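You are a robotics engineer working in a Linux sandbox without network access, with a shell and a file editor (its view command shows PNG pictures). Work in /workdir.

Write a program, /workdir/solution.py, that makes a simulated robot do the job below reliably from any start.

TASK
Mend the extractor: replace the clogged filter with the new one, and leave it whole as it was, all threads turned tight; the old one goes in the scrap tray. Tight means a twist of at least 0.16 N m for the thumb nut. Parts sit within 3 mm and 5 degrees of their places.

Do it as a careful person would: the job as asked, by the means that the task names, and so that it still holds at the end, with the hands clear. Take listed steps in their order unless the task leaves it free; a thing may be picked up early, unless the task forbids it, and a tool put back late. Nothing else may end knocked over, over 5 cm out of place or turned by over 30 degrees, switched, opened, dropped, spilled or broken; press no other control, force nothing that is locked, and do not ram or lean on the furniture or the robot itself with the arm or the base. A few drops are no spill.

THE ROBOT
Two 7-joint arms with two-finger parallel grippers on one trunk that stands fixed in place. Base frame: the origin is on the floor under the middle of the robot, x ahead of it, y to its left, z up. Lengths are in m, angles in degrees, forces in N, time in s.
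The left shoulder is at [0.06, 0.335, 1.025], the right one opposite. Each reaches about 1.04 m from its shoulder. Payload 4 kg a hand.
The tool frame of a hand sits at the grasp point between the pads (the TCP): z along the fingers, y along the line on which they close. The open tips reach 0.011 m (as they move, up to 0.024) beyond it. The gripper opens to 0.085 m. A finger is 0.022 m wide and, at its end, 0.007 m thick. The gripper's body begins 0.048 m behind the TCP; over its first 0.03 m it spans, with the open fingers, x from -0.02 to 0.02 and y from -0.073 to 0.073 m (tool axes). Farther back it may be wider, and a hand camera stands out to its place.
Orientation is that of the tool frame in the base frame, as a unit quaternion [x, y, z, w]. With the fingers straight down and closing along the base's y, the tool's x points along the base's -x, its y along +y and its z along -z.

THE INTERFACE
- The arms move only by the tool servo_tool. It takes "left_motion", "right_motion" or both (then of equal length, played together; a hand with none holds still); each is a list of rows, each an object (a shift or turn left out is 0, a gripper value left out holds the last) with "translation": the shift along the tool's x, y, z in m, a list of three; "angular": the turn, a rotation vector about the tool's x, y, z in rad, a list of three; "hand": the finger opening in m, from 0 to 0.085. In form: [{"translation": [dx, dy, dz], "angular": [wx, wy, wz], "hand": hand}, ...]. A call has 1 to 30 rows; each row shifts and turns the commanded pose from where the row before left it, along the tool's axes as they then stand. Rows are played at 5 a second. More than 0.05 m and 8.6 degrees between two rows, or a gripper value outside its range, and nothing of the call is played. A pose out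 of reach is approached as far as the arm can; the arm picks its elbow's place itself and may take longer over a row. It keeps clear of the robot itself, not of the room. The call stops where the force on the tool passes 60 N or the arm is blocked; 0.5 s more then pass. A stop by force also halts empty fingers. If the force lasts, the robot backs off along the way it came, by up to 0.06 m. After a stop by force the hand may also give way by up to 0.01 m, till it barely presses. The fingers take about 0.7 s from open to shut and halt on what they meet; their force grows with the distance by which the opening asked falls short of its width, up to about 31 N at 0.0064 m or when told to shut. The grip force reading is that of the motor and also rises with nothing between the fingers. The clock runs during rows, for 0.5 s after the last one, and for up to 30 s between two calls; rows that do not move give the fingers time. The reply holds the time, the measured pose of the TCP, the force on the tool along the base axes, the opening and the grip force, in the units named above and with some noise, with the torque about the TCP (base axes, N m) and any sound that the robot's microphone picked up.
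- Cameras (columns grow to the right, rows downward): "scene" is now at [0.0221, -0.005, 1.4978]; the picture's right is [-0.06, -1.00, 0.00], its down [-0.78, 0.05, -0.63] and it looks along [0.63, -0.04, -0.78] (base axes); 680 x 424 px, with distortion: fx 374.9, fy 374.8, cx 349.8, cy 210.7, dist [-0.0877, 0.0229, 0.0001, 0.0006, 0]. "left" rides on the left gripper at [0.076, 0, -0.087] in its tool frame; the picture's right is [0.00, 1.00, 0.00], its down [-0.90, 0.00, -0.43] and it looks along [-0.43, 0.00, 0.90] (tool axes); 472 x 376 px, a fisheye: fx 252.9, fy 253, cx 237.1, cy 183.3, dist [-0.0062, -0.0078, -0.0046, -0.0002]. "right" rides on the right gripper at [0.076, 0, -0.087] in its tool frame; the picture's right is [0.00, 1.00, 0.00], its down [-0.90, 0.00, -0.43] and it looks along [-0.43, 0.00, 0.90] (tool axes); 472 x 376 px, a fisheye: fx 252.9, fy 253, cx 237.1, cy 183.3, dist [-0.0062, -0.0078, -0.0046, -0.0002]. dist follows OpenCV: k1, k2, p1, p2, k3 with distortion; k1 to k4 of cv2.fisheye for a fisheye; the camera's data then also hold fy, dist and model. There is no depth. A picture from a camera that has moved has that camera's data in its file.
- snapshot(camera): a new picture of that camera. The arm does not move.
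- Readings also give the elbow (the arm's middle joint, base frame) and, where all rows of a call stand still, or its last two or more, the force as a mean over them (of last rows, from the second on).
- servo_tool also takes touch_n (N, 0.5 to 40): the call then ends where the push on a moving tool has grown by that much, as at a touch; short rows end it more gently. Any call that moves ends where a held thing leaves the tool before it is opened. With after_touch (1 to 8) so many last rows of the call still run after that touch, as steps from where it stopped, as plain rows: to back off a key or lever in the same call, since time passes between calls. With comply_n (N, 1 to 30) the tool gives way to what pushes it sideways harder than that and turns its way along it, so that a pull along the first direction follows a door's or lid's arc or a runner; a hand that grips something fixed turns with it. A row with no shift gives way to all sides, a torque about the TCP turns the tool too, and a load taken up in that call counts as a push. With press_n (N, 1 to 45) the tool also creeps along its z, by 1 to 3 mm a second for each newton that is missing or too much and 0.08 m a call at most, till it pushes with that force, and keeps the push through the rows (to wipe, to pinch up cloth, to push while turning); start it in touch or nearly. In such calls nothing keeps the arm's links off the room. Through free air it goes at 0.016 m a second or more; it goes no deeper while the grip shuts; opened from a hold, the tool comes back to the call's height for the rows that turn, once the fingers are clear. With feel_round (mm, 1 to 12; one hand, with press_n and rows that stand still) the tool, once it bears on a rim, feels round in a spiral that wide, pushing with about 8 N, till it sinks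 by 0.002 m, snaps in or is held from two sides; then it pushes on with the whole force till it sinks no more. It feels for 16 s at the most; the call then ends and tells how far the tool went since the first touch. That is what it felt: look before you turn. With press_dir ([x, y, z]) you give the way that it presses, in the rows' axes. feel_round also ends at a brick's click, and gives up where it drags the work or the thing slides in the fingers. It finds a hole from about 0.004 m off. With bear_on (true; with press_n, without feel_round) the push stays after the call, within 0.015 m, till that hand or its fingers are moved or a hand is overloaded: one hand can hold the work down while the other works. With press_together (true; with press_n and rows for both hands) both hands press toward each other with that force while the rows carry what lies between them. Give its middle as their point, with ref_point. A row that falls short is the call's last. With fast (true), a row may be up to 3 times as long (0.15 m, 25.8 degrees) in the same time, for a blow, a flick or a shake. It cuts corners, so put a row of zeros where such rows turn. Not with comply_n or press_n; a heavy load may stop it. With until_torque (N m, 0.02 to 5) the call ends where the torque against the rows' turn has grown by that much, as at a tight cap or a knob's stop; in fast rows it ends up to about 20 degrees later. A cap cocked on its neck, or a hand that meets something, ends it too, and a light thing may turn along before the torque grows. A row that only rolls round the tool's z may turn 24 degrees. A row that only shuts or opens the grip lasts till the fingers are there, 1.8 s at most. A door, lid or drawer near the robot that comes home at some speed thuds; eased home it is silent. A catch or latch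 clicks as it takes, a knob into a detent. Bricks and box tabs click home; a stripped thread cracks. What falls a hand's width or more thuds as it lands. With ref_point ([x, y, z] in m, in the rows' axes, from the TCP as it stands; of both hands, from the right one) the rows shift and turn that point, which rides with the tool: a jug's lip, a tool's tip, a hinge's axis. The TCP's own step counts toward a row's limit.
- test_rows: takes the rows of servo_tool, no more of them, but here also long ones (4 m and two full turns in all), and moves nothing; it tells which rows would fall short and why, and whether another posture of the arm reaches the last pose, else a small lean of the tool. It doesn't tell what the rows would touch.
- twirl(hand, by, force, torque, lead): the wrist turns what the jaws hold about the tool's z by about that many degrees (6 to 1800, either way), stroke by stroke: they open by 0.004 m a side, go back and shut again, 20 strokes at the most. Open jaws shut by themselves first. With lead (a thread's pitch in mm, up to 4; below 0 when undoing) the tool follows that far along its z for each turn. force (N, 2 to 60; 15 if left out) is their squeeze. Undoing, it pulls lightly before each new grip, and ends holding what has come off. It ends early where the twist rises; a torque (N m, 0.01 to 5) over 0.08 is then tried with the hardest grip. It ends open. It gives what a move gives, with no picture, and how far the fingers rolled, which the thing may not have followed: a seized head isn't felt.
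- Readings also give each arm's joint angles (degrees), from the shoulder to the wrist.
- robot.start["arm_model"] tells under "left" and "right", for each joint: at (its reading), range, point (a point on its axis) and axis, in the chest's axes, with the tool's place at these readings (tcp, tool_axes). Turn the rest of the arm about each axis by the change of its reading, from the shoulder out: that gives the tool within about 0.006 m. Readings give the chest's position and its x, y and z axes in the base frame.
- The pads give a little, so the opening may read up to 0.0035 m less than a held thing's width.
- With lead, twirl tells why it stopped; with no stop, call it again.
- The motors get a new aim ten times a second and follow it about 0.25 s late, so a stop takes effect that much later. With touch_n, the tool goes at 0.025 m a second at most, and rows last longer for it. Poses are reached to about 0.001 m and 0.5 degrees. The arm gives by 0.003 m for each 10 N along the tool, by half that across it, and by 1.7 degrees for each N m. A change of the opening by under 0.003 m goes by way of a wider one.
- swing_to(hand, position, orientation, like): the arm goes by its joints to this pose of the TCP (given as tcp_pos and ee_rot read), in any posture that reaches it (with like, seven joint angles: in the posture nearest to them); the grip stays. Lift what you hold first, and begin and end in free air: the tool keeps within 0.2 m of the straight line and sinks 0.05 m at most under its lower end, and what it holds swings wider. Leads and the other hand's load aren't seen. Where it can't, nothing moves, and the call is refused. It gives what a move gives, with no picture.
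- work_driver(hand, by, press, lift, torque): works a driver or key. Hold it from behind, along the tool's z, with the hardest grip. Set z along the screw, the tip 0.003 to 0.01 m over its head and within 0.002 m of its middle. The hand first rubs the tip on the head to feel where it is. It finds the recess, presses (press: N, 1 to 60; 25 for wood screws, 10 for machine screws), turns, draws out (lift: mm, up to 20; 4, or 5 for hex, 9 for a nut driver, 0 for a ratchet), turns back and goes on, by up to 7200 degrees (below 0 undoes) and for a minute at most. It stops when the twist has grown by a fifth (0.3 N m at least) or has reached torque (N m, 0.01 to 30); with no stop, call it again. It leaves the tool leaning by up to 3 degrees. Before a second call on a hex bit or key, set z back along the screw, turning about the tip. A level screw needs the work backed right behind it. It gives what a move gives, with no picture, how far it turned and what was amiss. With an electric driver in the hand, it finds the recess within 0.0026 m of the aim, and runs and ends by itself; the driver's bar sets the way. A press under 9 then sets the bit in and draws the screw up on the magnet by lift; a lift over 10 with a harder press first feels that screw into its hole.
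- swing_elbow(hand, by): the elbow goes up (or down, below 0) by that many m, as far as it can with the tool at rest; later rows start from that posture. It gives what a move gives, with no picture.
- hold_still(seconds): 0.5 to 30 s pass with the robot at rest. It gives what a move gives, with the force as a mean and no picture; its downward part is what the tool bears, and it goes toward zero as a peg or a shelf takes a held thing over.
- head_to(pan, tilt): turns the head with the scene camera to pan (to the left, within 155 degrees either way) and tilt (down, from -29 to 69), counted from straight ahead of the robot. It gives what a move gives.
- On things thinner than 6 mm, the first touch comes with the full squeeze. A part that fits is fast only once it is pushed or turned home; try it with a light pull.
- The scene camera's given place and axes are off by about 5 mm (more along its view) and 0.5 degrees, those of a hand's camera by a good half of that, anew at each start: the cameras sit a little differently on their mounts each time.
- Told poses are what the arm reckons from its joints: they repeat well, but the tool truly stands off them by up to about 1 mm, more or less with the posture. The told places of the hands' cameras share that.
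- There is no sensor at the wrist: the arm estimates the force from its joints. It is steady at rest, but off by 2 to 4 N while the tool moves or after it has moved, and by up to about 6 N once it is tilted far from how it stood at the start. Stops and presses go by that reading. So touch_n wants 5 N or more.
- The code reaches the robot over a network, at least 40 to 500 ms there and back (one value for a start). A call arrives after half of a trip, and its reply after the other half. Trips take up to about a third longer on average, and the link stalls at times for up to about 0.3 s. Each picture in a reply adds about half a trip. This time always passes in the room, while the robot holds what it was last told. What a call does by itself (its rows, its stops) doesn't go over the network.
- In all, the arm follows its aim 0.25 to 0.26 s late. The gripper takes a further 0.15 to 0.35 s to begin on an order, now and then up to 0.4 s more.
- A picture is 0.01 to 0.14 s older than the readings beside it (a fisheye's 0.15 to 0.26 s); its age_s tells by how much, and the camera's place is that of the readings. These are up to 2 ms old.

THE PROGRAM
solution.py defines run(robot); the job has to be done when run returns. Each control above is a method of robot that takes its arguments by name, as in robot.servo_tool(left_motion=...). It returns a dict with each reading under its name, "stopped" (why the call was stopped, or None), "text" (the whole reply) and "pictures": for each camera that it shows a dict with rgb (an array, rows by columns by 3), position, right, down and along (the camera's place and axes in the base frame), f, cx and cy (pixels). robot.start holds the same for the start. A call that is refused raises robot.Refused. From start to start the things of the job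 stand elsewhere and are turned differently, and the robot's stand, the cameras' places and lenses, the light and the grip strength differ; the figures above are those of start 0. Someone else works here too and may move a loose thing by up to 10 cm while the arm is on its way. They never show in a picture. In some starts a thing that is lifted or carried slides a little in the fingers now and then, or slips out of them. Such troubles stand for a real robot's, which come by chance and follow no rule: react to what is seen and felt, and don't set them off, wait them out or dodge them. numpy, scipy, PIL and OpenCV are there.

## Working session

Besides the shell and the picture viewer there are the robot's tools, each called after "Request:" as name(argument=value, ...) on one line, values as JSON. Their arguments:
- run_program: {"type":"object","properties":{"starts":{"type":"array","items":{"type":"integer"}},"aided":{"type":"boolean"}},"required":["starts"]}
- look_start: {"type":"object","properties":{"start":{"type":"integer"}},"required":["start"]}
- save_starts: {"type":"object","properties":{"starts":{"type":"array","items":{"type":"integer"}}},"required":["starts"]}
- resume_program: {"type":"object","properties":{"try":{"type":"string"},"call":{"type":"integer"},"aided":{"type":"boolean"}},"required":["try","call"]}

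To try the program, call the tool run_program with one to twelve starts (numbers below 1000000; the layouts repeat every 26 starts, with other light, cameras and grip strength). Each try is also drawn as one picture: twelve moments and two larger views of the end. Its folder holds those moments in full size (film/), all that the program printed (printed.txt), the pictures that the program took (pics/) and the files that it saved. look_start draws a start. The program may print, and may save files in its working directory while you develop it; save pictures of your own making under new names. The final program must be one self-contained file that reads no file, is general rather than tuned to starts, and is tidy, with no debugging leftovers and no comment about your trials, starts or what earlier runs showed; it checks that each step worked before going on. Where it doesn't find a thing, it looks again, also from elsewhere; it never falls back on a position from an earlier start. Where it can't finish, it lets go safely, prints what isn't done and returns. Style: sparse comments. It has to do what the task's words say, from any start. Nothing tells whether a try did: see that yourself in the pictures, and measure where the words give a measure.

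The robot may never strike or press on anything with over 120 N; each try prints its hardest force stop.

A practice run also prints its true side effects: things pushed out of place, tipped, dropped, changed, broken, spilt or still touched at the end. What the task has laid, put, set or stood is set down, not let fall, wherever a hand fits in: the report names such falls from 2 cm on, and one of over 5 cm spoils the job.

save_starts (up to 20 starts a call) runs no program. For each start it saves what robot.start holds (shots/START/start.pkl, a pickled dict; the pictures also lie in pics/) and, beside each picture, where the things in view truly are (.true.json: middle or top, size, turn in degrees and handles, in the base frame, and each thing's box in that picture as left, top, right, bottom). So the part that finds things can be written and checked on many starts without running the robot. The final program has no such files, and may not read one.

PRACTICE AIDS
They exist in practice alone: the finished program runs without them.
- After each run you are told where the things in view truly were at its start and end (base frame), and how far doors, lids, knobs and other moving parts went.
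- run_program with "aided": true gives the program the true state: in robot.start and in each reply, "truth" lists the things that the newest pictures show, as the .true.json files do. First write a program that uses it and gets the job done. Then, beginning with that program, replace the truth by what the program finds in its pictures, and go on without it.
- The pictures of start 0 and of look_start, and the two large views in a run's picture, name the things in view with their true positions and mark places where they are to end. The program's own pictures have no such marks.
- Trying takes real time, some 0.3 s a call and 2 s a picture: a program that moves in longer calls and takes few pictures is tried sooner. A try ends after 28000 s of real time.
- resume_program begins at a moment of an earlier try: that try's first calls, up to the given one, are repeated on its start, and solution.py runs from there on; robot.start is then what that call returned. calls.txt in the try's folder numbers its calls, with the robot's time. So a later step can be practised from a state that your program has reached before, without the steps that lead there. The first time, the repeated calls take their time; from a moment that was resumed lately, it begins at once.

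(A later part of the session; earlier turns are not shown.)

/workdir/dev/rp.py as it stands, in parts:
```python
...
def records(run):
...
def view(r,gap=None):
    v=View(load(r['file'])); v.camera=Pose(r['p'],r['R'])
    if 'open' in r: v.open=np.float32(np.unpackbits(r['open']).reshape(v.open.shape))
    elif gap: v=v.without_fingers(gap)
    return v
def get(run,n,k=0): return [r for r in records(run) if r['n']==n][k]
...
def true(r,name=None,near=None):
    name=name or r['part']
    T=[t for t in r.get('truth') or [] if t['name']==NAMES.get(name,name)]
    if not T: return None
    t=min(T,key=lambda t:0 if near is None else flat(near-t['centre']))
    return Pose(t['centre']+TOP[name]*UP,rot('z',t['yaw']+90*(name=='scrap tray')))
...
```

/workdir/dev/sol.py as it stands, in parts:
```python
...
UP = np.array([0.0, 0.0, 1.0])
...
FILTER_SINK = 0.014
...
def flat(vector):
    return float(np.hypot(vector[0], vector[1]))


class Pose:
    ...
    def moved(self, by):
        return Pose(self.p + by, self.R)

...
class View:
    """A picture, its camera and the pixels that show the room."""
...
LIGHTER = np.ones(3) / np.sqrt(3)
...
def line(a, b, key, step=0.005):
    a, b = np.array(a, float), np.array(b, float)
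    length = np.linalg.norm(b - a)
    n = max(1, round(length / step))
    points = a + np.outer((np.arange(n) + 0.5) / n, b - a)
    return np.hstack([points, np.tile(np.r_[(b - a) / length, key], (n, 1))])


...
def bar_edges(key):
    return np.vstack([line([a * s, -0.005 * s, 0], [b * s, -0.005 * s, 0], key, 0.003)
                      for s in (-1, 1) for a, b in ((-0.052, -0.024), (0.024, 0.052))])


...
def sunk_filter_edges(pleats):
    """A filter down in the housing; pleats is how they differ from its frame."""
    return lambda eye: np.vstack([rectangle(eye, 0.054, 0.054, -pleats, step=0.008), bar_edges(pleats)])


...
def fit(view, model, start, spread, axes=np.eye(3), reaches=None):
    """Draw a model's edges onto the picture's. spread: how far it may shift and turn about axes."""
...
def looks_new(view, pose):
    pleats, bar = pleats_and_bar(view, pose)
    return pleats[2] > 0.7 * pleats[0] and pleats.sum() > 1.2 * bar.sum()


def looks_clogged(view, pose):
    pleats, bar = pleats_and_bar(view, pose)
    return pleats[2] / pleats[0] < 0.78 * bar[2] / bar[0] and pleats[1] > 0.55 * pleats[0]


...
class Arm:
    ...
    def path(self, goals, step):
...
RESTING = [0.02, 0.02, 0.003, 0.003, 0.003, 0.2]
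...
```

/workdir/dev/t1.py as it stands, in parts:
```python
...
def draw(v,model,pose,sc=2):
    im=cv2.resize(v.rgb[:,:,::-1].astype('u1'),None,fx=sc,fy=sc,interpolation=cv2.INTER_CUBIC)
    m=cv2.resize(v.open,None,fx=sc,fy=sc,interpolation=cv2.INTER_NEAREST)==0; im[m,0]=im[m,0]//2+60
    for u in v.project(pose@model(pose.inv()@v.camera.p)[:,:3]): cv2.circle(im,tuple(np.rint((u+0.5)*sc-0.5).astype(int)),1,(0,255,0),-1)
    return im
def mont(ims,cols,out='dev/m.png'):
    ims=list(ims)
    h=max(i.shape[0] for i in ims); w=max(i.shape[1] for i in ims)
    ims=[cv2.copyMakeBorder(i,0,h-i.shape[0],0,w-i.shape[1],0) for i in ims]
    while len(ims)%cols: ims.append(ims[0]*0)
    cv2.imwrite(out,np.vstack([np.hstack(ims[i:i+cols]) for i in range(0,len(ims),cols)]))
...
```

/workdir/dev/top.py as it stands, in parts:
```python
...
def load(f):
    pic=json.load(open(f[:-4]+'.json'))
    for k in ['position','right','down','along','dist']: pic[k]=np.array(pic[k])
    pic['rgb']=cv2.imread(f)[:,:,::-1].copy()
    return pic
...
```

View /workdir/dev/m.png

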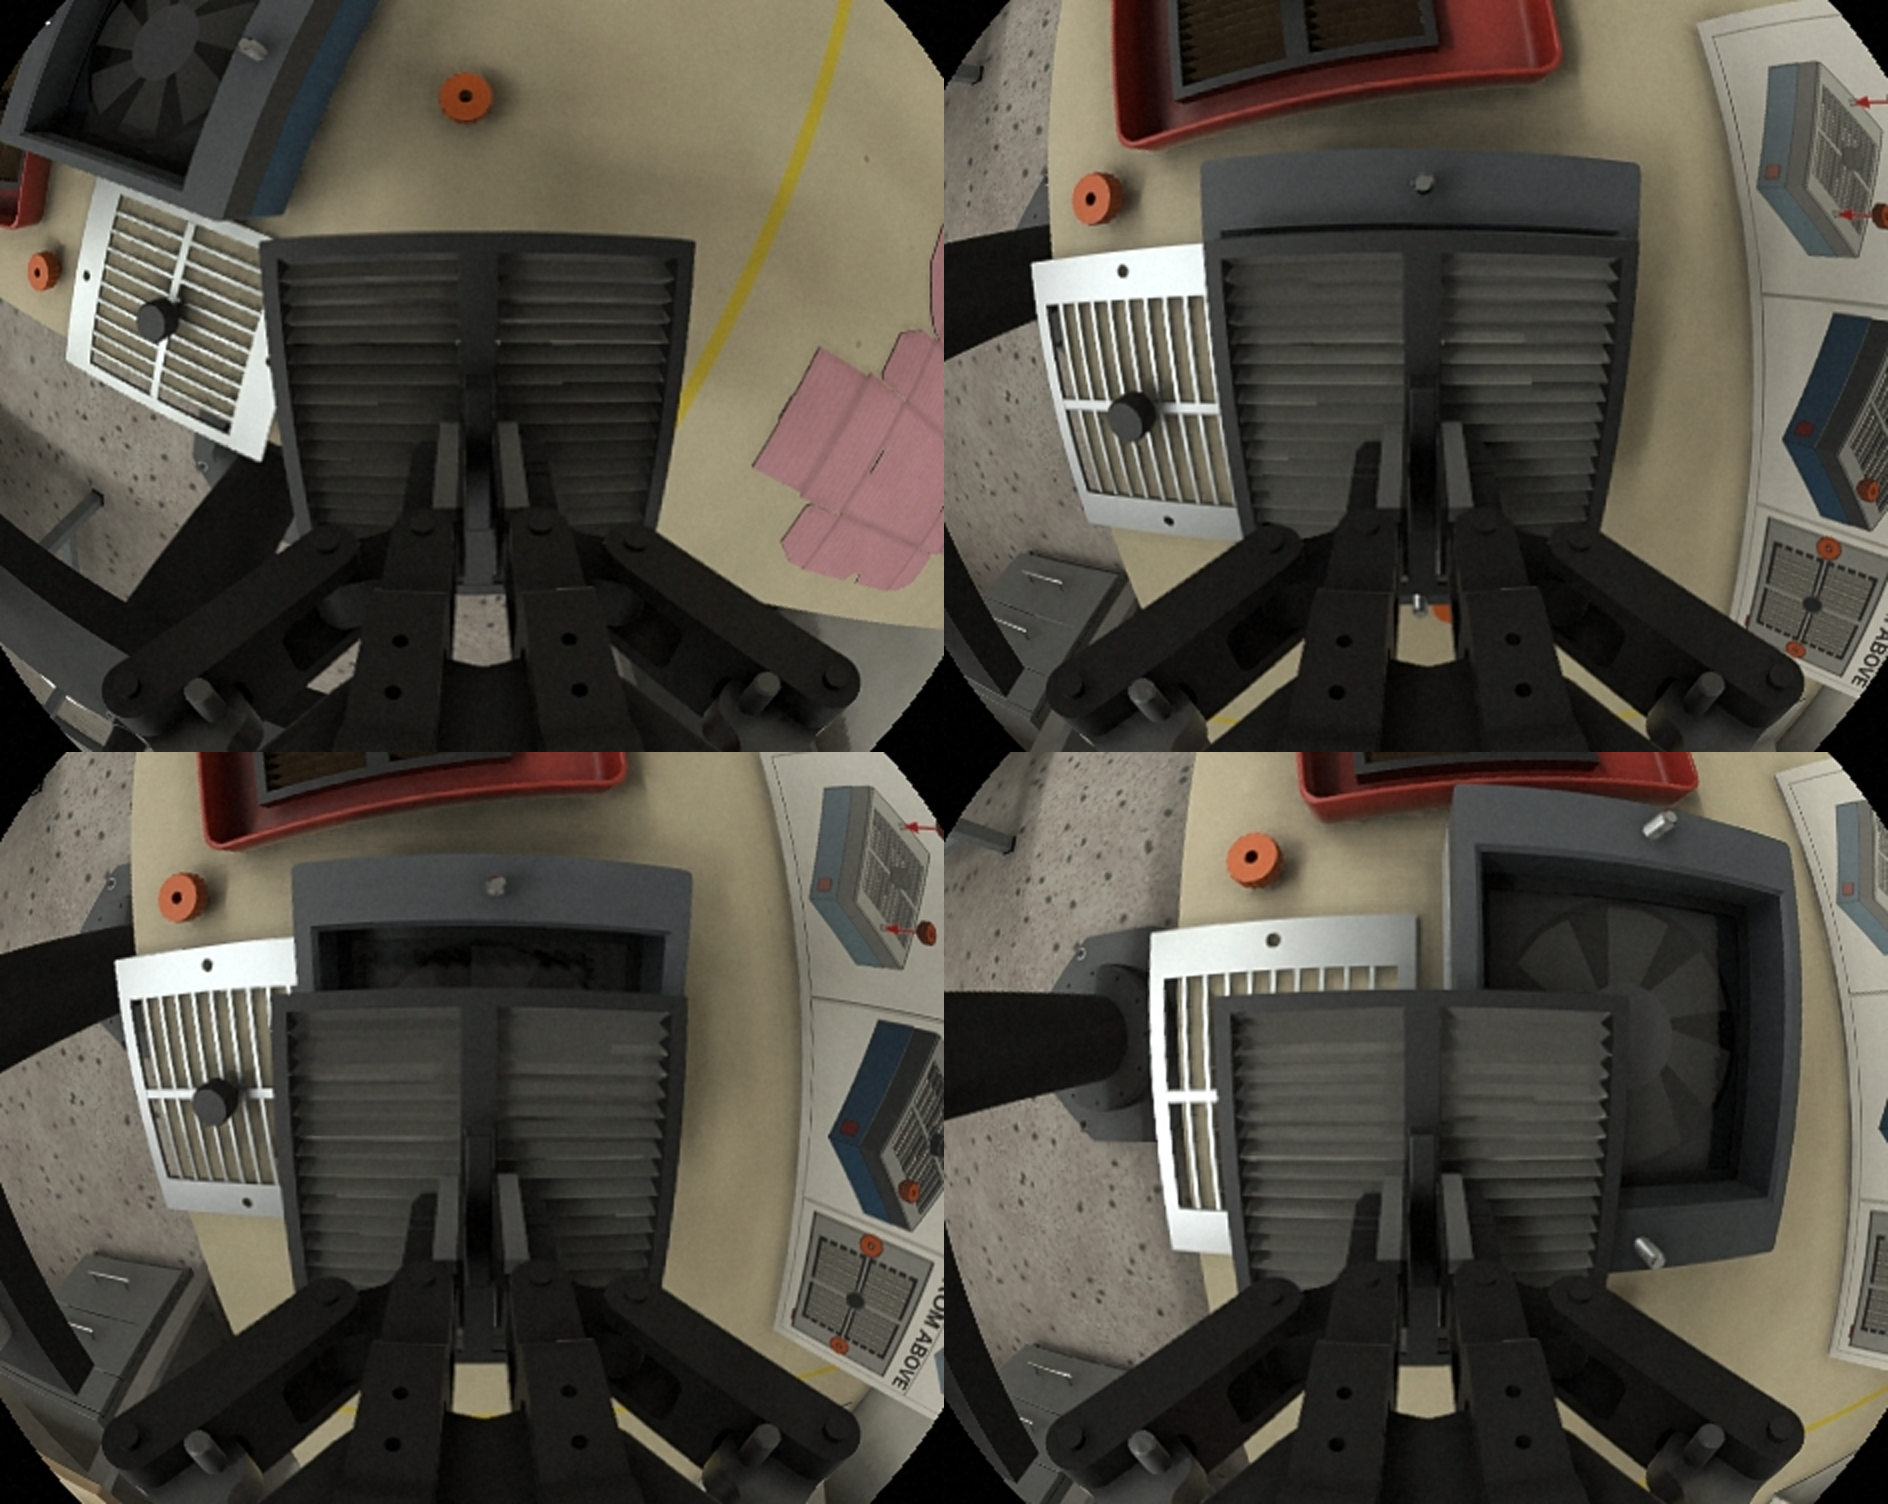

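```bash
cd /workdir && for s in 0 3 16 22; do echo == $s; grep '  hold ' runs/013_start$s/log.txt | grep -v 'new filter' | cut -c1-170; done; echo; grep -v '  hold_' runs/013_start22/log.txt | awk '/pick right new filter/{p=1} p' | grep -v '  servo' | sed -n 1,75p | cut -c1-190
```

```text
== 0
 199.1 #61   hold thumb nut change [0.6, 0.4, 0.2] [-0.0, 0.0, 0.0] 0.80 1 [646.5, 120.1, 887.8] y-19.9 t0.2 ERR [-0.5, 1.1, -0.2] true yaw -96.0 tilt 0
 209.4 #65   hold thumb nut change [-0.1, 0.0, 0.1] [0.0, 0.0, -0.0] 0.88 1 [532.0, 135.2, 793.0] y120.3 t0.2 ERR [1.0, 0.2, -0.0] true yaw 44.0 tilt 0
 367.4 #110   hold thumb nut change [0.4, 0.1, 0.2] [0.0, 0.2, -0.0] 0.81 1 [647.0, -27.9, 888.0] y19.7 t0.2 ERR [-0.0, 0.1, 0.0] true yaw -116.0 tilt 1
 374.1 #113   hold thumb nut change [-0.1, 0.0, 0.1] [0.0, 0.2, -0.0] 0.86 1 [604.0, -96.7, 792.0] y-90.0 t0.1 ERR [-0.0, 0.3, 0.0] true yaw 135.0 tilt 0
 409.7 #134   hold guard change [0.1, 0.2, -0.3] [0.0, 0.3, -0.0] 0.83 1 [646.8, 44.7, 871.5] y90.7 t0.1 ERR [-0.2, -0.3, -0.5] true yaw -89.0 tilt 0
 415.1 #137   hold guard change [-0.0, 0.1, 0.0] [0.0, -0.0, -0.0] 0.89 1 [492.9, -48.0, 778.6] y90.1 t0.2 ERR [-0.1, -0.0, 0.6] true yaw -90.0 tilt 0
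 457.1 #162   hold clogged filter change [-0.1, 0.3, -0.1] [0.0, -0.1, 0.0] 0.93 1 [647.4, 46.3, 872.3] y90.6 t0.4 ERR [0.4, 0.3, -0.7] true yaw -89.0 tilt 0
 467.1 #168   hold clogged filter change [-0.0, 0.0, -0.3] [0.0, -0.2, -0.3] 0.93 1 [595.8, 271.6, 791.7] y94.5 t0.4 ERR [-0.2, 0.6, -0.3] true yaw -85.0 tilt 0
== 3
 177.9 #53   hold thumb nut change [0.1, -0.4, 0.1] [0.0, 0.2, 0.0] 0.73 1 [697.4, 67.3, 889.6] y-40.0 t0.1 ERR [-0.6, -0.7, 1.6] true yaw -114.0 tilt 0
 188.2 #57   hold thumb nut change [-0.1, -0.0, 0.2] [0.0, 0.3, -0.0] 0.81 1 [542.3, 76.7, 794.0] y75.6 t0.5 ERR [0.3, -0.3, 1.0] true yaw 1.0 tilt 0
 341.5 #102   hold thumb nut change [0.7, 0.6, 0.2] [-0.0, 0.3, 0.0] 0.76 1 [696.8, -78.7, 888.7] y10.1 t0.2 ERR [-0.2, 0.3, 1.7] true yaw -125.0 tilt 0
 351.8 #106   hold thumb nut change [-0.2, -0.1, 0.2] [0.0, 0.1, -0.0] 0.83 1 [718.5, -154.8, 793.4] y120.0 t0.1 ERR [0.5, -0.8, 1.4] true yaw -15.0 tilt 1
 387.5 #128   hold guard change [-0.3, 0.5, -0.7] [-0.0, 0.3, 0.1] 0.85 1 [698.7, -6.0, 871.2] y89.8 t0.3 ERR [0.7, -1.0, 0.2] true yaw -90.0 tilt 0
 392.1 #131   hold guard change [-0.0, -0.0, -0.0] [0.0, -0.0, -0.0] 0.85 1 [550.5, -34.4, 780.0] y89.8 t0.3 ERR [0.5, -0.4, 1.0] true yaw -90.0 tilt 0
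 433.1 #159   hold clogged filter change [-0.3, 0.3, 0.1] [-0.0, -0.1, -0.1] 0.84 1 [697.0, -4.5, 872.9] y89.8 t0.1 ERR [0.0, 0.5, -0.1] true yaw -90.0 tilt 0
 441.7 #165   hold clogged filter change [-0.0, 0.2, -0.2] [-0.0, 0.0, -0.1] 0.84 1 [638.7, 184.0, 792.5] y97.8 t0.2 ERR [-0.3, -0.0, 0.5] true yaw -82.0 tilt 0
 639.9 #288   hold guard change [-0.6, 0.6, 0.2] [-0.0, 0.2, 0.2] 0.84 1 [551.7, -35.4, 872.0] y89.8 t0.4 ERR [0.7, -0.4, 1.0] true yaw -90.0 tilt 0
 646.6 #294   hold guard change [-0.0, -0.0, 0.1] [0.0, 0.1, -0.1] 0.87 1 [697.7, -5.7, 848.3] y90.2 t0.1 ERR [0.7, -0.7, 0.3] true yaw -90.0 tilt 0
 681.3 #318   hold thumb nut change [-0.5, -0.1, -0.1] [0.0, 0.1, 0.0] 0.83 1 [719.7, -154.8, 889.4] y0.0 t0.1 ERR [0.7, -0.8, 0.4] true yaw -15.0 tilt 1
 688.1 #324   hold thumb nut change [0.0, -0.0, -0.0] [0.0, 0.1, 0.0] 0.82 1 [697.2, -77.5, 862.0] y-0.0 t0.4 ERR [1.2, -0.5, 0.0] true yaw -15.0 tilt 1
 928.3 #410   hold thumb nut change [-0.1, -0.2, -0.1] [0.0, 0.1, 0.0] 0.76 1 [543.3, 75.8, 891.4] y-0.1 t0.1 ERR [0.3, -0.2, 0.4] true yaw 0.0 tilt 1
 936.3 #416   hold thumb nut change [0.0, 0.1, -0.1] [-0.0, 0.1, 0.0] 0.75 1 [696.6, 68.5, 862.0] y15.1 t0.2 ERR [0.6, 0.5, 1.0] true yaw 16.0 tilt 1
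== 16
 197.6 #61   hold thumb nut change [-0.1, 0.3, 0.1] [-0.0, 0.1, 0.0] 0.81 1 [697.0, 168.7, 888.4] y-19.9 t0.1 ERR [0.0, 1.7, -0.6] true yaw -93.0 tilt 0
 202.3 #64   hold thumb nut change [-0.0, 0.1, -0.1] [0.0, -0.1, -0.0] 0.86 1 [582.2, 146.4, 792.5] y-0.2 t0.1 ERR [-0.8, 1.4, -0.5] true yaw -74.0 tilt 0
 365.1 #105   hold thumb nut change [0.3, 0.2, 0.2] [-0.0, 0.2, 0.0] 0.82 1 [696.6, 23.3, 888.2] y-49.7 t0.2 ERR [-0.4, 1.3, -0.8] true yaw -128.0 tilt 0
 377.1 #109   hold thumb nut change [-0.1, 0.1, 0.1] [0.0, 0.0, -0.0] 0.86 1 [574.3, 82.2, 792.3] y15.2 t0.1 ERR [-0.7, 0.2, -0.7] true yaw -63.0 tilt 0
 419.6 #132   hold guard change [0.2, 0.3, -0.0] [0.0, -0.3, -0.2] 0.88 1 [697.3, 94.5, 867.2] y89.6 t0.3 ERR [0.3, -0.5, -0.8] true yaw -90.0 tilt 0
 425.4 #135   hold guard change [0.0, -0.0, -0.0] [0.0, -0.1, 0.0] 0.88 1 [558.2, -93.8, 778.2] y90.1 t0.3 ERR [0.2, 0.2, -0.8] true yaw -90.0 tilt 0
 466.0 #160   hold clogged filter change [0.1, -0.2, 0.4] [0.0, 0.1, 0.3] 0.88 1 [697.3, 95.4, 871.0] y89.4 t0.2 ERR [0.3, 0.4, -1.0] true yaw -90.0 tilt 0
 475.3 #166   hold clogged filter change [-0.1, 0.1, -0.4] [0.0, -0.4, -0.1] 0.87 1 [622.8, 277.1, 791.9] y89.5 t0.4 ERR [-0.2, 0.1, -1.1] true yaw -90.0 tilt 0
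 574.2 #224   hold guard change [0.2, 0.8, 0.0] [-0.0, -0.1, -0.1] 0.82 1 [558.4, -95.2, 868.4] y90.2 t0.1 ERR [0.4, -0.2, -0.6] true yaw -90.0 tilt 0
 583.2 #230   hold guard change [-0.0, -0.0, 0.0] [0.0, 0.0, 0.1] 0.86 1 [697.2, 93.5, 847.4] y89.3 t0.3 ERR [0.2, 0.5, -0.6] true yaw -90.0 tilt 0
 623.1 #254   hold guard change [-0.1, 0.5, -0.1] [-0.0, 0.3, 0.1] 0.84 1 [657.5, 62.9, 868.2] y87.0 t0.4 ERR [0.5, -0.1, -0.8] true yaw -93.0 tilt 1
 631.2 #260   hold guard change [-0.0, -0.1, 0.1] [-0.0, -0.0, -0.0] 0.80 1 [697.1, 95.2, 848.7] y89.4 t0.5 ERR [0.1, 0.2, -1.3] true yaw -90.0 tilt 1
 680.2 #287   hold thumb nut change [-0.3, 0.5, -0.0] [-0.0, -0.1, 0.0] 0.79 1 [574.8, 82.1, 890.6] y0.0 t0.1 ERR [-0.2, 0.1, -0.4] true yaw -63.0 tilt 0
 694.1 #293   hold thumb nut change [-0.0, 0.1, 0.1] [0.0, 0.1, -0.0] 0.86 1 [695.6, 21.8, 859.8] y-105.6 t0.5 ERR [0.6, 0.8, -1.2] true yaw -169.0 tilt 0
 936.1 #374   hold thumb nut change [-0.0, 0.2, 0.0] [0.0, -0.1, 0.0] 0.73 21 [581.5, 144.2, 889.7] y0.0 t0.1 ERR [-0.5, 1.2, -0.3] true yaw -73.0 tilt 1
 945.2 #380   hold thumb nut change [0.0, 0.1, 0.0] [0.0, 0.2, 0.0] 0.85 1 [696.9, 167.0, 860.0] y88.9 t0.1 ERR [-0.1, 0.0, -1.0] true yaw 16.0 tilt 0
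== 22
 182.0 #61   hold thumb nut change [-0.8, -0.2, -0.1] [0.0, -0.0, -0.0] 0.77 1 [697.8, 118.0, 887.7] y-29.9 t0.1 ERR [0.8, -1.0, -1.3] true yaw -107.0 tilt 0
 190.8 #65   hold thumb nut change [0.0, -0.0, -0.0] [0.0, 0.1, 0.0] 0.88 1 [580.9, 141.9, 792.1] y120.3 t0.1 ERR [-0.1, -0.1, -0.9] true yaw 43.0 tilt 0
 335.4 #107   hold thumb nut change [0.3, 0.1, 0.2] [-0.0, 0.2, 0.0] 0.84 1 [696.3, -28.0, 888.2] y0.2 t0.4 ERR [-0.7, 0.0, 0.2] true yaw -132.0 tilt 0
 341.4 #110   hold thumb nut change [-0.1, -0.0, 0.1] [-0.0, 0.2, 0.0] 0.89 1 [581.4, -24.9, 792.4] y-134.7 t0.3 ERR [0.4, 0.1, 0.4] true yaw 93.0 tilt 1
 373.2 #134   hold guard change [0.1, -0.1, -0.1] [0.0, 0.1, -0.1] 0.83 1 [697.3, 44.3, 870.8] y89.8 t0.0 ERR [0.3, 0.3, -0.2] true yaw -90.0 tilt 0
 377.8 #137   hold guard change [-0.0, 0.0, -0.1] [0.0, -0.1, 0.1] 0.87 1 [590.9, -153.3, 777.2] y90.1 t0.1 ERR [-0.1, 0.7, 0.2] true yaw -90.0 tilt 0
 410.5 #162   hold clogged filter change [-0.2, 0.0, -0.3] [-0.0, 0.2, -0.1] 0.89 1 [696.4, 44.9, 872.3] y90.1 t0.2 ERR [-0.6, -0.1, -0.7] true yaw -90.0 tilt 0
 417.7 #168   hold clogged filter change [0.1, 0.1, -0.1] [-0.0, 0.0, -0.1] 0.89 1 [708.0, 243.7, 791.2] y78.9 t0.3 ERR [-0.0, -0.3, -0.8] true yaw -101.0 tilt 0

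 444.0 #183 pick right new filter [697.2, 44.2, 803.1] y90.0 t0.0
 450.2 #186   sight new filter [759.6, -211.8, 751.7] y139.7 t0.0 ['0.69/0.78'] others ['0.63', '0.62'] 7 ERR [0.6, 0.2, -0.3] true yaw 140.0 tilt 0
 455.4 #189 take_up right new filter
 460.3 #193   hold new filter change [-0.3, -0.1, 0.2] [-0.0, 0.2, 0.2] 0.86 1 [759.2, -211.7, 870.3] y139.6 t0.1 ERR [0.2, 0.3, -0.7] true yaw 140.0 tilt 0
 460.3 #193 fit_onto right extractor  
 460.3 #193 locate right extractor
 465.4 #196   sight extractor [697.5, 45.3, 817.6] y89.8 t0.0 ['0.92/0.57'] others ['0.73', '0.63'] 6 ERR [0.5, 0.3, -0.4] true yaw -90.0 tilt 0
 471.1 #199   hold new filter change [-8.1, 0.1, -2.1] [0.0, -0.4, 0.0] 0.74 21 [697.8, 37.7, 841.0] y-89.8 t0.7 ERR [-0.2, -8.3, -0.0] true yaw -90.0 tilt 1
 471.1 #199   sight extractor None [] others ['0.54', '0.45'] 6 
 476.7 #204   hold new filter change [0.4, -0.2, -2.1] [0.0, 0.1, 0.1] 0.72 1 [697.5, 45.4, 837.9] y-90.1 t0.2 ERR [-0.5, -8.6, 1.9] true yaw -90.0 tilt 0
 476.7 #204   sight extractor None [] others ['0.87', '0.60'] 6 
 480.5 #208   hold new filter change [0.4, 0.0, -2.1] [0.0, -0.1, -0.0] 0.74 21 [697.3, 44.8, 837.4] y-90.1 t0.0 ERR [0.3, -8.2, 3.4] true yaw -90.0 tilt 0
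 480.5 #208   sight extractor None [] others ['0.88', '0.46'] 6 
 509.3 #219   hold new filter change [7.6, -0.2, 6.4] [0.0, 3.4, -0.1] 0.81 21 [694.3, 58.2, 863.7] y-91.0 t5.8 ERR [-0.7, 0.2, -0.3] true yaw -91.0 tilt 6
 509.3 #219 locate right extractor
 514.5 #223   sight extractor [697.5, 45.1, 818.0] y89.8 t0.0 ['0.93/0.34'] others ['0.45', '0.42'] 6 ERR [0.5, 0.1, -0.0] true yaw -90.0 tilt 0
 519.9 #226   hold new filter change [1.4, 0.2, 0.2] [0.0, -0.2, -0.2] 0.79 1 [697.6, 46.0, 840.4] y-90.4 t0.3 ERR [0.6, 1.0, -0.6] true yaw -91.0 tilt 0
 519.9 #226   sight extractor None [] others ['0.85', '0.42'] 6 
 526.1 #232   hold new filter change [1.1, 0.4, -1.8] [-0.0, 0.0, -0.2] 0.81 1 [697.3, 46.1, 837.1] y-90.3 t0.1 ERR [0.3, 2.1, 1.1] true yaw -91.0 tilt 0
 526.1 #232   sight extractor None [] others ['0.92', '0.67'] 6 
 529.8 #236   hold new filter change [1.0, 0.0, -0.3] [0.0, 0.3, -0.1] 0.81 1 [697.2, 46.0, 837.0] y-90.2 t0.3 ERR [0.2, 3.0, 2.0] true yaw -91.0 tilt 0
 529.8 #236   sight extractor None [] others ['0.91', '0.69'] 6 
 545.5 #246 release right
 548.2 #248 locate right extractor
 550.4 #251   sight extractor [697.4, 45.2, 817.6] y89.8 t0.0 ['0.94/0.87'] others ['0.69', '0.63'] 6 ERR [0.4, 0.2, -0.4] true yaw -90.0 tilt 0
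 550.4 #251 locate right new filter
 553.0 #254   sight new filter [697.6, 45.5, 817.8] y89.8 t0.0 ['0.82/0.98'] others ['0.49', '0.46'] 8 ERR [-0.4, 0.5, 13.8] true yaw -91.0 tilt 0
 553.0 #254 locate right new filter
 555.3 #257   sight new filter [697.6, 45.6, 817.9] y89.9 t0.0 ['0.79/0.96'] others ['0.52', '0.51'] 8 ERR [-0.4, 0.6, 13.9] true yaw -91.0 tilt 0
 555.3 #257 pick right new filter [697.4, 45.2, 803.6] y89.8 t0.0
 558.5 #260   sight new filter [697.8, 45.7, 817.4] y89.8 t0.0 ['0.73/0.78'] others ['0.57', '0.44'] 8 ERR [-0.2, 0.7, 13.4] true yaw -91.0 tilt 0
 568.5 #267 !! pick Setback('the fingers did not close on the new filter')
 568.5 #267 recover
 571.0 #269 locate right new filter
 573.3 #272   sight new filter [697.6, 45.6, 818.0] y89.7 t0.0 ['0.79/0.97'] others ['0.49', '0.36'] 8 ERR [-0.4, 0.6, 14.0] true yaw -91.0 tilt 0
 573.3 #272 pick right new filter [697.4, 45.2, 803.6] y89.8 t0.0
 576.0 #275   sight new filter [697.7, 45.5, 817.4] y89.8 t0.0 ['0.70/0.78'] others ['0.56', '0.45'] 8 ERR [-0.3, 0.5, 13.4] true yaw -91.0 tilt 0
 585.8 #282 !! pick Setback('the fingers did not close on the new filter')
 585.8 #282 recover
 588.4 #284 locate right new filter
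 590.6 #287   sight new filter [697.5, 45.5, 817.6] y89.8 t0.0 ['0.82/0.95'] others ['0.48', '0.44'] 8 ERR [-0.5, 0.5, 13.6] true yaw -91.0 tilt 0
 590.6 #287 pick right new filter [697.4, 45.2, 803.6] y89.8 t0.0
 593.4 #290   sight new filter [697.7, 44.9, 803.6] y89.8 t0.0 [] others [] 2 ERR [-0.3, -0.1, -0.4] true yaw -91.0 tilt 0
 595.3 #293   sight new filter [697.8, 47.0, 804.1] y89.5 t0.0 ['0.65/0.78'] others ['0.51', '0.47'] 8 ERR [-0.2, 2.0, 0.1] true yaw -91.0 tilt 0
 600.5 #296 take_up right new filter
 604.9 #300   hold new filter change [-1.9, 0.1, -0.1] [0.0, 0.0, 0.1] 0.85 1 [697.2, 45.2, 869.9] y89.4 t0.0 ERR [0.2, 0.2, -0.1] true yaw -91.0 tilt 0
 604.9 #300 fit_onto right extractor  
 604.9 #300 locate right extractor
 607.5 #303   sight extractor [697.7, 45.2, 817.3] y89.8 t0.0 ['0.95/0.56'] others ['0.75', '0.72'] 6 ERR [0.7, 0.2, -0.7] true yaw -90.0 tilt 0
 611.4 #306   hold new filter change [-8.2, -0.0, -2.0] [0.0, 0.0, 0.1] 0.73 21 [697.6, 38.1, 839.6] y89.8 t0.1 ERR [0.6, -7.9, -0.4] true yaw -90.0 tilt 0
 611.4 #306   sight extractor None [] others ['0.58', '0.50'] 6 
 619.4 #313   hold new filter change [0.6, -0.4, -2.6] [0.0, 0.2, -0.1] 0.64 21 [697.5, 45.0, 837.4] y89.4 t0.1 ERR [-0.5, -8.0, 2.4] true yaw -91.0 tilt 0
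 619.4 #313   sight extractor None [] others ['0.89', '0.57'] 6 
 623.2 #317   hold new filter change [0.3, 0.1, -1.5] [0.0, 0.2, 0.1] 0.69 21 [697.7, 45.1, 837.2] y89.8 t0.2 ERR [-0.3, -7.9, 3.2] true yaw -90.0 tilt 0
 623.2 #317   sight extractor None [] others ['0.90', '0.60'] 6 
 649.6 #326   hold new filter change [-0.3, 0.1, 4.4] [0.0, 2.0, -0.1] 0.77 1 [696.3, 47.3, 863.8] y88.2 t1.8 ERR [-0.7, -7.7, -1.2] true yaw -92.0 tilt 2
 649.6 #326 locate right extractor
 654.6 #330   sight extractor [713.6, 45.0, 817.8] y90.0 t0.0 ['0.91/0.55'] others ['0.92', '0.47'] 6 ERR [16.6, -0.0, -0.2] true yaw -90.0 tilt 0
 654.6 #330 !! fit_onto Setback('the new filter is held too awkwardly')
 654.6 #330 recover
 656.1 #331 set_down right [525.7, -313.5, 751.4] y90.0 t0.0 
 661.7 #334   hold new filter change [-3.5, 0.1, -0.6] [0.0, 0.1, -0.0] 0.78 1 [525.2, -316.4, 785.1] y89.8 t0.1 ERR [0.2, -11.4, -0.9] true yaw -90.0 tilt 0
 666.6 #337 release right
 669.8 #339 locate right new filter
 672.2 #342   sight new filter [530.9, -302.0, 750.3] y90.0 t0.0 ['0.73/1.00'] others ['0.68', '0.62'] 7 ERR [4.9, 1.0, -1.7] true yaw -90.0 tilt 0
 672.2 #342 pick right new filter [713.6, 45.0, 803.8] y90.0 t0.0
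 675.3 #345   sight new filter None [] others ['0.60', '0.60'] 28 
 675.3 #345 !! pick Setback('the new filter is no longer there')
 675.3 #345 recover
 681.4 #347 locate right new filter
 683.8 #350   sight new filter [530.8, -302.1, 750.7] y89.9 t0.0 ['0.70/1.00'] others ['0.52', '0.46'] 7 ERR [4.8, 0.9, -1.3] true yaw -90.0 tilt 0
 683.8 #350 pick right new filter [713.6, 45.0, 803.8] y90.0 t0.0
 687.0 #353   sight new filter None [] others ['0.63', '0.61'] 28 
 687.0 #353 !! pick Setback('the new filter is no longer there')
 687.0 #353 recover
```

```bash
cd /workdir && cat > dev/t20.py <<'E'
import sys; sys.path[:0]=['dev']
from rp import *
ims=[]
R=records('013_start22')
for n,model in ((254,new_filter_edges),(330,housing_edges),(342,new_filter_edges),(345,new_filter_edges)):
    r=[r for r in R if r['n']==n and 'got' in r][0]
    v=view(r)
    ims.append(draw(v,model,Pose(*r['got']) if r['got'] else true(r)))
mont(ims,2)
E
python dev/t20.py
```

```text
(no output)
```

View /workdir/dev/m.png

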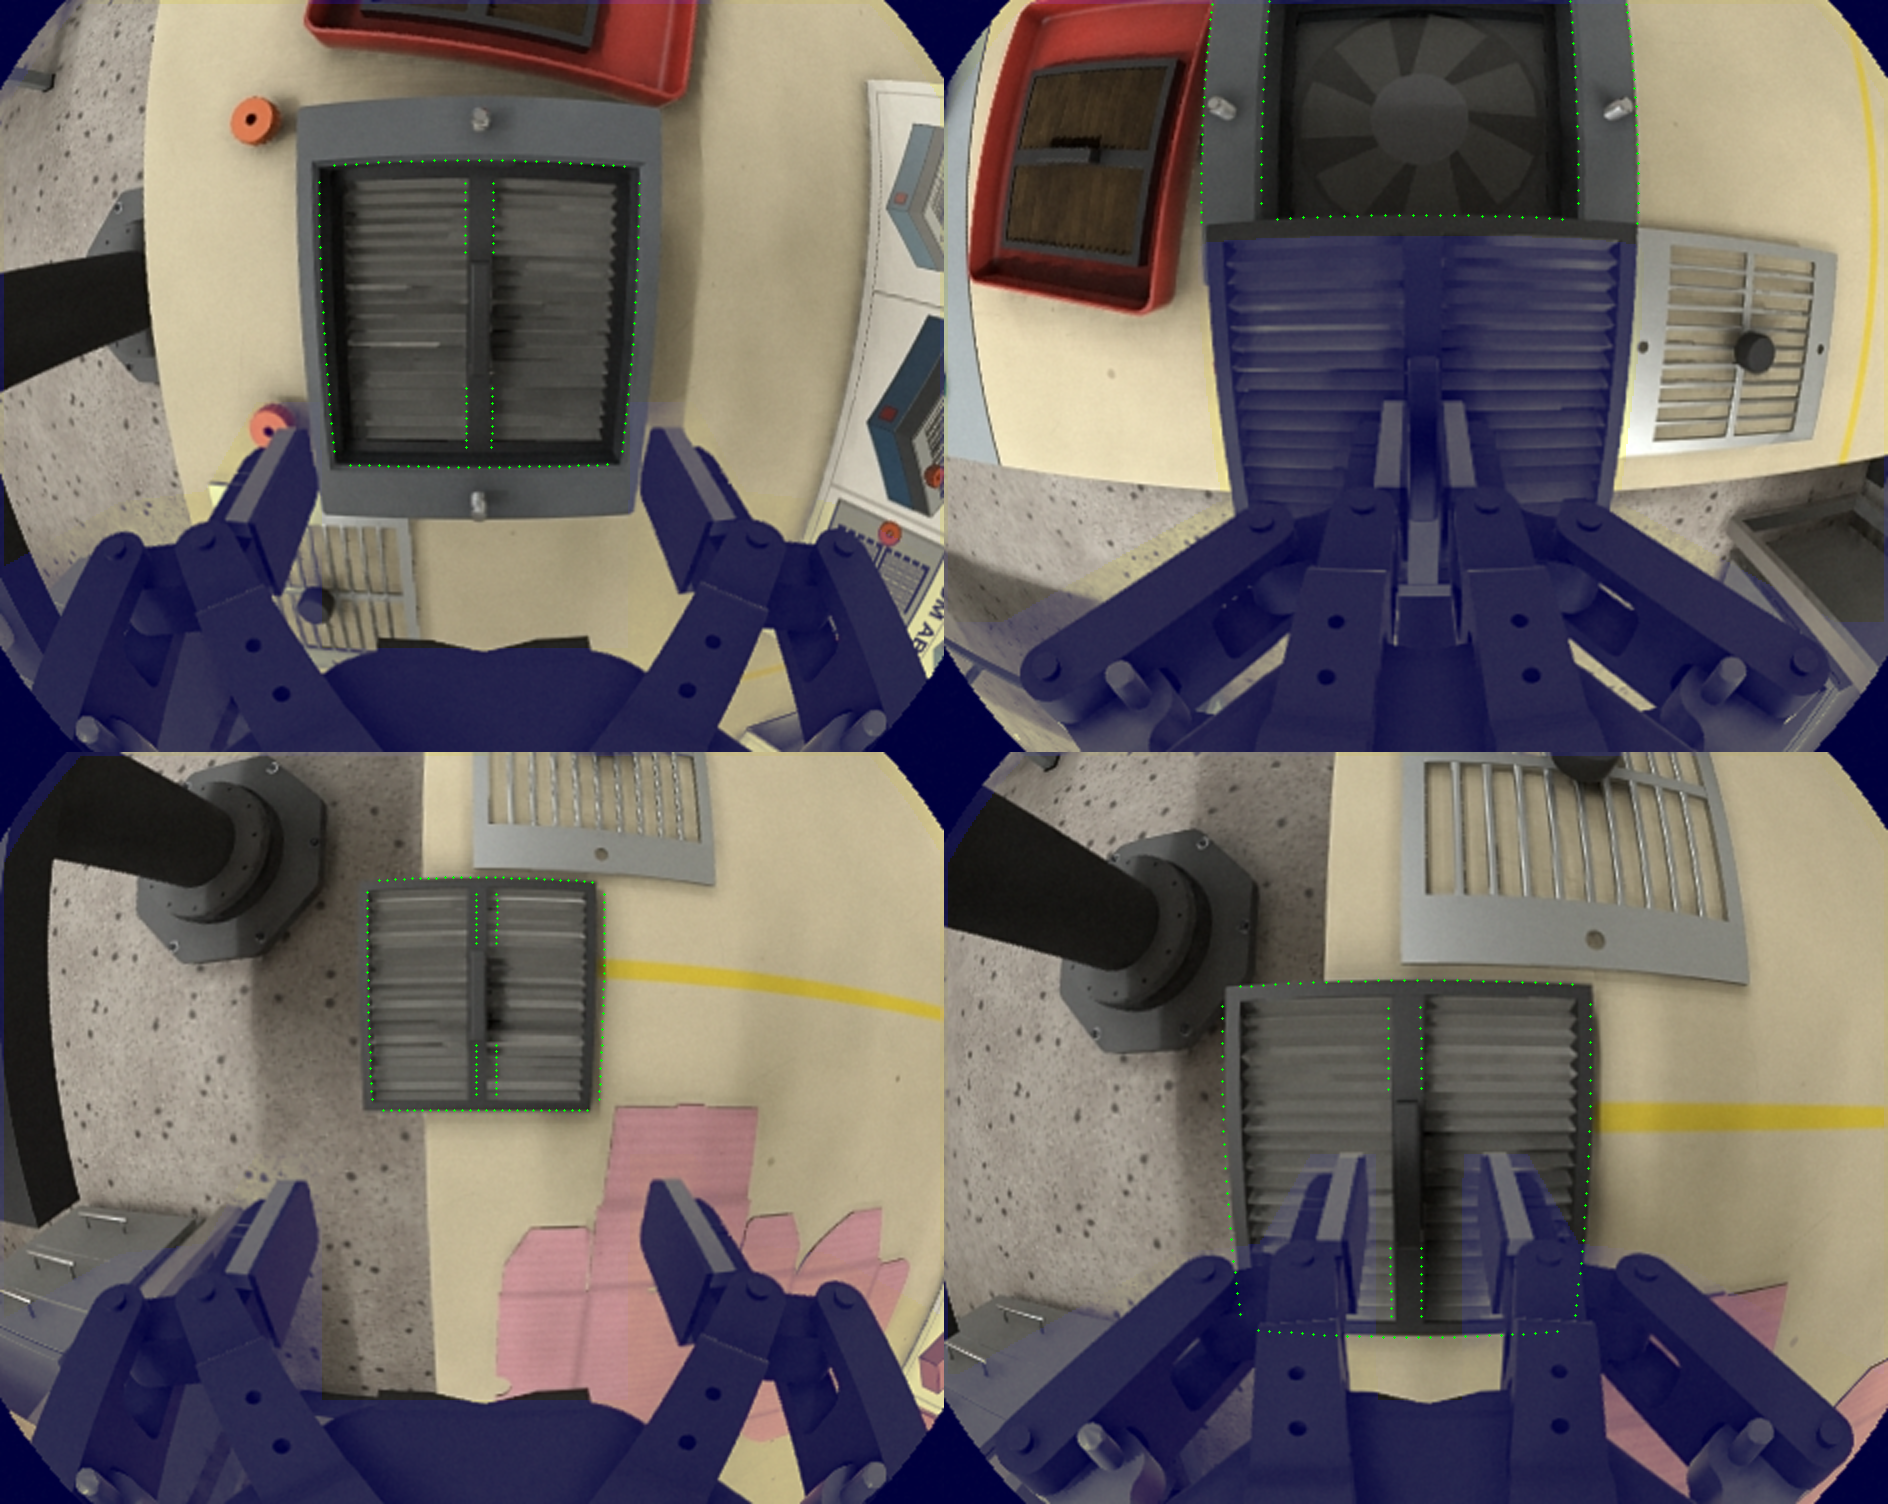

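```bash
cd /workdir && cat > dev/t21.py <<'E'
import sys; sys.path[:0]=['dev']
from rp import *
import time
def ends(k): return np.vstack([line([0.054*s,a*s,0],[0.054*s,b*s,0],k,0.005) for s in (-1,1) for a,b in ((-0.05,-0.008),(0.008,0.05))])
def sides(k,y=0.054): return np.vstack([line([0.05*s,y*s,0],[-0.05*s,y*s,0],k,0.005) for s in (-1,1)])
for run in ('013_start0','013_start3','013_start16','013_start22'):
    last=None
    for r in records(run):
        if 'got' not in r or r['part'] not in ('extractor','new filter','clogged filter') or r['n']==last: continue
        v=view(r)
        if not v.fisheye: continue
        H=true(r,'extractor')
        if H is None: continue
        h=fit(v,housing_edges,H,RESTING)
        if h.seen<0.7: continue
        last=r['n']
        st=[]
        for nm in ('new filter','clogged filter'):
            t=[t for t in r['truth'] if t['name']==nm]
            if t and flat(H.p-t[0]['centre'])<0.07: st.append((nm[:3],round(t[0]['centre'][2]*1000),t[0].get('tilt')))
        seat=h.pose.moved(-FILTER_SINK*UP); sp=[0.0003]*3+[0.001]*3
        k=-LIGHTER if st and st[0][0]=='clo' else LIGHTER
        sc=[fit(v,m,seat,sp).score for m in (sunk_filter_edges(k),lambda e:bar_edges(k),lambda e:ends(-k),lambda e:sides(-k))]
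        if r['n']<420: print(run,r['n'],st,'housing %.2f/%.2f'%(h.score,h.seen),np.round(sc,2),'new',looks_new(v,seat),'old',looks_clogged(v,seat))
E
python dev/t21.py; sed -n '/#230/,/#250/p' runs/013_start16/log.txt | cut -c1-200
```

```text
013_start0 149 [('clo', 804, 0)] housing 0.86/0.87 [0.61 0.99 0.43 0.38] new False old True
013_start0 152 [('clo', 804, 0)] housing 0.88/0.87 [0.57 0.82 0.49 0.39] new False old True
013_start3 143 [('clo', 804, 0)] housing 0.89/0.84 [0.58 0.83 0.44 0.32] new False old True
013_start3 146 [('clo', 804, 0)] housing 0.88/0.87 [0.54 0.83 0.38 0.33] new False old True
013_start3 232 [] housing 0.94/0.79 [0.14 0.26 0.03 0.01] new False old False
013_start3 269 [('new', 804, 0)] housing 0.87/0.88 [0.51 0.47 0.69 0.49] new True old False
013_start3 272 [('new', 804, 0)] housing 0.86/0.88 [0.56 0.53 0.75 0.54] new True old False
013_start16 147 [('clo', 804, 0)] housing 0.93/0.84 [0.73 0.95 0.76 0.47] new False old True
013_start16 150 [('clo', 804, 0)] housing 0.93/0.85 [0.69 0.94 0.65 0.45] new False old True
013_start16 206 [('new', 804, 0)] housing 0.94/0.90 [0.62 0.7  0.68 0.51] new True old False
013_start16 209 [('new', 804, 0)] housing 0.94/0.91 [0.63 0.74 0.67 0.49] new True old False
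013_start22 149 [('clo', 804, 0)] housing 0.92/0.88 [0.68 0.88 0.7  0.5 ] new False old True
013_start22 152 [('clo', 804, 0)] housing 0.93/0.88 [0.62 0.87 0.46 0.48] new False old True
013_start22 251 [('new', 804, 0)] housing 0.94/0.87 [0.52 0.5  0.68 0.43] new True old False
013_start22 254 [('new', 804, 0)] housing 0.94/0.89 [0.47 0.43 0.62 0.52] new True old False
013_start22 257 [('new', 804, 0)] housing 0.93/0.87 [0.47 0.46 0.58 0.41] new True old False
013_start22 272 [('new', 804, 0)] housing 0.94/0.88 [0.45 0.36 0.59 0.48] new True old False
013_start22 287 [('new', 804, 0)] housing 0.92/0.88 [0.53 0.58 0.65 0.44] new True old False
 583.2 #230   hold guard change [-0.0, -0.0, 0.0] [0.0, 0.0, 0.1] 0.86 1 [697.2, 93.5, 847.4] y89.3 t0.3 ERR [0.2, 0.5, -0.6] true yaw -90.0 tilt 0
 585.0 #231     servo r 2  [698.0, 94.2, 853.7] q3,7 -14.2 65.1 f [1.0, 2.8, -1.3] tz 0.1 gap 0.0237  
 586.5 #232     servo r 3  [697.7, 93.4, 850.0] q3,7 -14.1 64.8 f [1.5, 2.0, -2.3] tz 0.07 gap 0.0237  
 588.0 #233     servo r 3  [697.6, 94.5, 851.8] q3,7 -14.4 65.2 f [1.4, 1.3, -3.7] tz 0.22 gap 0.0237  
 591.2 #234     servo r 12 {'touch_n': 6} [697.9, 94.2, 828.0] q3,7 -14.6 66.1 f [0.0, 1.0, 1.3] tz 0.14 gap 0.0237  
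 591.2 #234 release right
 592.8 #235     servo r 1  [697.5, 93.9, 823.6] q3,7 -14.6 66.2 f [0.6, 1.9, -2.6] tz 0.12 gap 0.0374  
 594.4 #236     servo r 4  [696.8, 94.4, 875.8] q3,7 -14.4 64.2 f [3.9, 1.7, -3.4] tz 0.34 gap 0.0374  
 594.4 #236 locate right guard
 596.3 #237     servo r 3  [674.7, 67.6, 875.7] q3,7 -8.2 59.3 f [3.3, 1.0, -0.9] tz 0.09 gap 0.0851  
 597.4 #239   sight guard [657.4, 62.8, 820.5] y87.1 t0.1 ['0.83/0.87'] others ['0.55', '0.55'] 11 ERR [0.4, -0.2, -1.5] true yaw -93.0 tilt 0
 600.8 #240     servo r 2  [658.3, 47.7, 875.9] q3,7 -9.1 60.9 f [1.2, 0.1, 0.0] tz 0.14 gap 0.0851  
 601.8 #242   sight guard [657.4, 62.7, 820.8] y87.0 t0.1 ['0.86/0.89'] others ['0.57', '0.52'] 11 ERR [0.4, -0.3, -1.2] true yaw -93.0 tilt 0
 601.8 #242 pick right guard [697.7, 94.3, 820.9] y89.6 t0.0
 605.9 #243     servo r 6  [656.9, 63.4, 853.4] q3,7 -15.3 64.5 f [2.7, 2.4, -1.0] tz 0.23 gap 0.0451  
 607.0 #245   sight guard [657.5, 63.1, 821.1] y87.1 t0.1 ['0.84/0.60'] others ['0.53', '0.46'] 11 ERR [0.5, 0.1, -0.9] true yaw -93.0 tilt 0
 610.2 #246     servo r 2  [658.0, 63.2, 853.0] q3,7 -15.7 65.3 f [2.6, 1.7, -0.4] tz 0.27 gap 0.0451  
 611.6 #247     servo r 3  [657.4, 62.1, 853.6] q3,7 -15.6 65.1 f [2.6, 0.6, -0.2] tz 0.17 gap 0.0451  
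 613.1 #248     servo r 3  [657.3, 63.4, 853.2] q3,7 -15.6 65.0 f [1.9, 0.4, -0.4] tz 0.18 gap 0.0451  
 616.3 #249     servo r 12 {'touch_n': 7} [657.8, 63.6, 828.4] q3,7 -14.3 66.5 f [1.3, 1.8, 1.2] tz 0.27 gap 0.0451  
 618.3 #250     servo r 1  [657.6, 63.5, 828.4] q3,7 -14.3 66.5 f [1.8, 1.3, 0.9] tz 0.25 gap 0.0237  
```

```bash
cd /workdir && cat > dev/t20.py <<'E'
import sys; sys.path[:0]=['dev']
from rp import *
ims=[]
R=records('013_start16')
for n in (230,239,245,257):
    r=[r for r in R if r['n']==n][0]
    v=View(load(r['file'])); ims.append(v.rgb[:,:,::-1].astype('u1'))
    print(n,[(t['name'],t['centre'],t['yaw'],t.get('tilt')) for t in r['truth'] if t['name'] in ('fume extractor','filter guard','new filter')])
mont(ims,2)
E
python dev/t20.py; ls runs/013_start16; cat runs/013_start16/printed.txt
```

```text
230 [('new filter', [0.697, 0.095, 0.804], 90.0, 0), ('filter guard', [0.697, 0.093, 0.856], -90.0, 0), ('fume extractor', [0.697, 0.095, 0.787], -90.0, 0)]
239 [('new filter', [0.697, 0.095, 0.804], 90.0, 0), ('filter guard', [0.657, 0.063, 0.83], -93.0, 0), ('fume extractor', [0.697, 0.095, 0.787], -90.0, 0)]
245 [('new filter', [0.697, 0.095, 0.804], 90.0, 0), ('filter guard', [0.657, 0.063, 0.83], -93.0, 0), ('fume extractor', [0.697, 0.095, 0.787], -90.0, 0)]
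257 [('new filter', [0.697, 0.095, 0.804], 90.0, 0), ('filter guard', [0.587, 0.094, 0.877], -90.0, 0), ('fume extractor', [0.697, 0.095, 0.787], -90.0, 0)]
calls.txt
film
film.png
log.txt
pics
printed.txt
solution.py
views.pkl
Done: find the parts.
Done: calibrate the left camera.
Done: calibrate the right camera.
Done: take off the left thumb nut.
Done: take off the right thumb nut.
Done: take off the guard.
Done: put the clogged filter in the scrap tray.
Done: fit the new filter.
Done: fit the guard.
Done: fit and tighten the right thumb nut.
Done: fit and tighten the left thumb nut.
Done: clear the left hand.
Done: clear the right hand.
```

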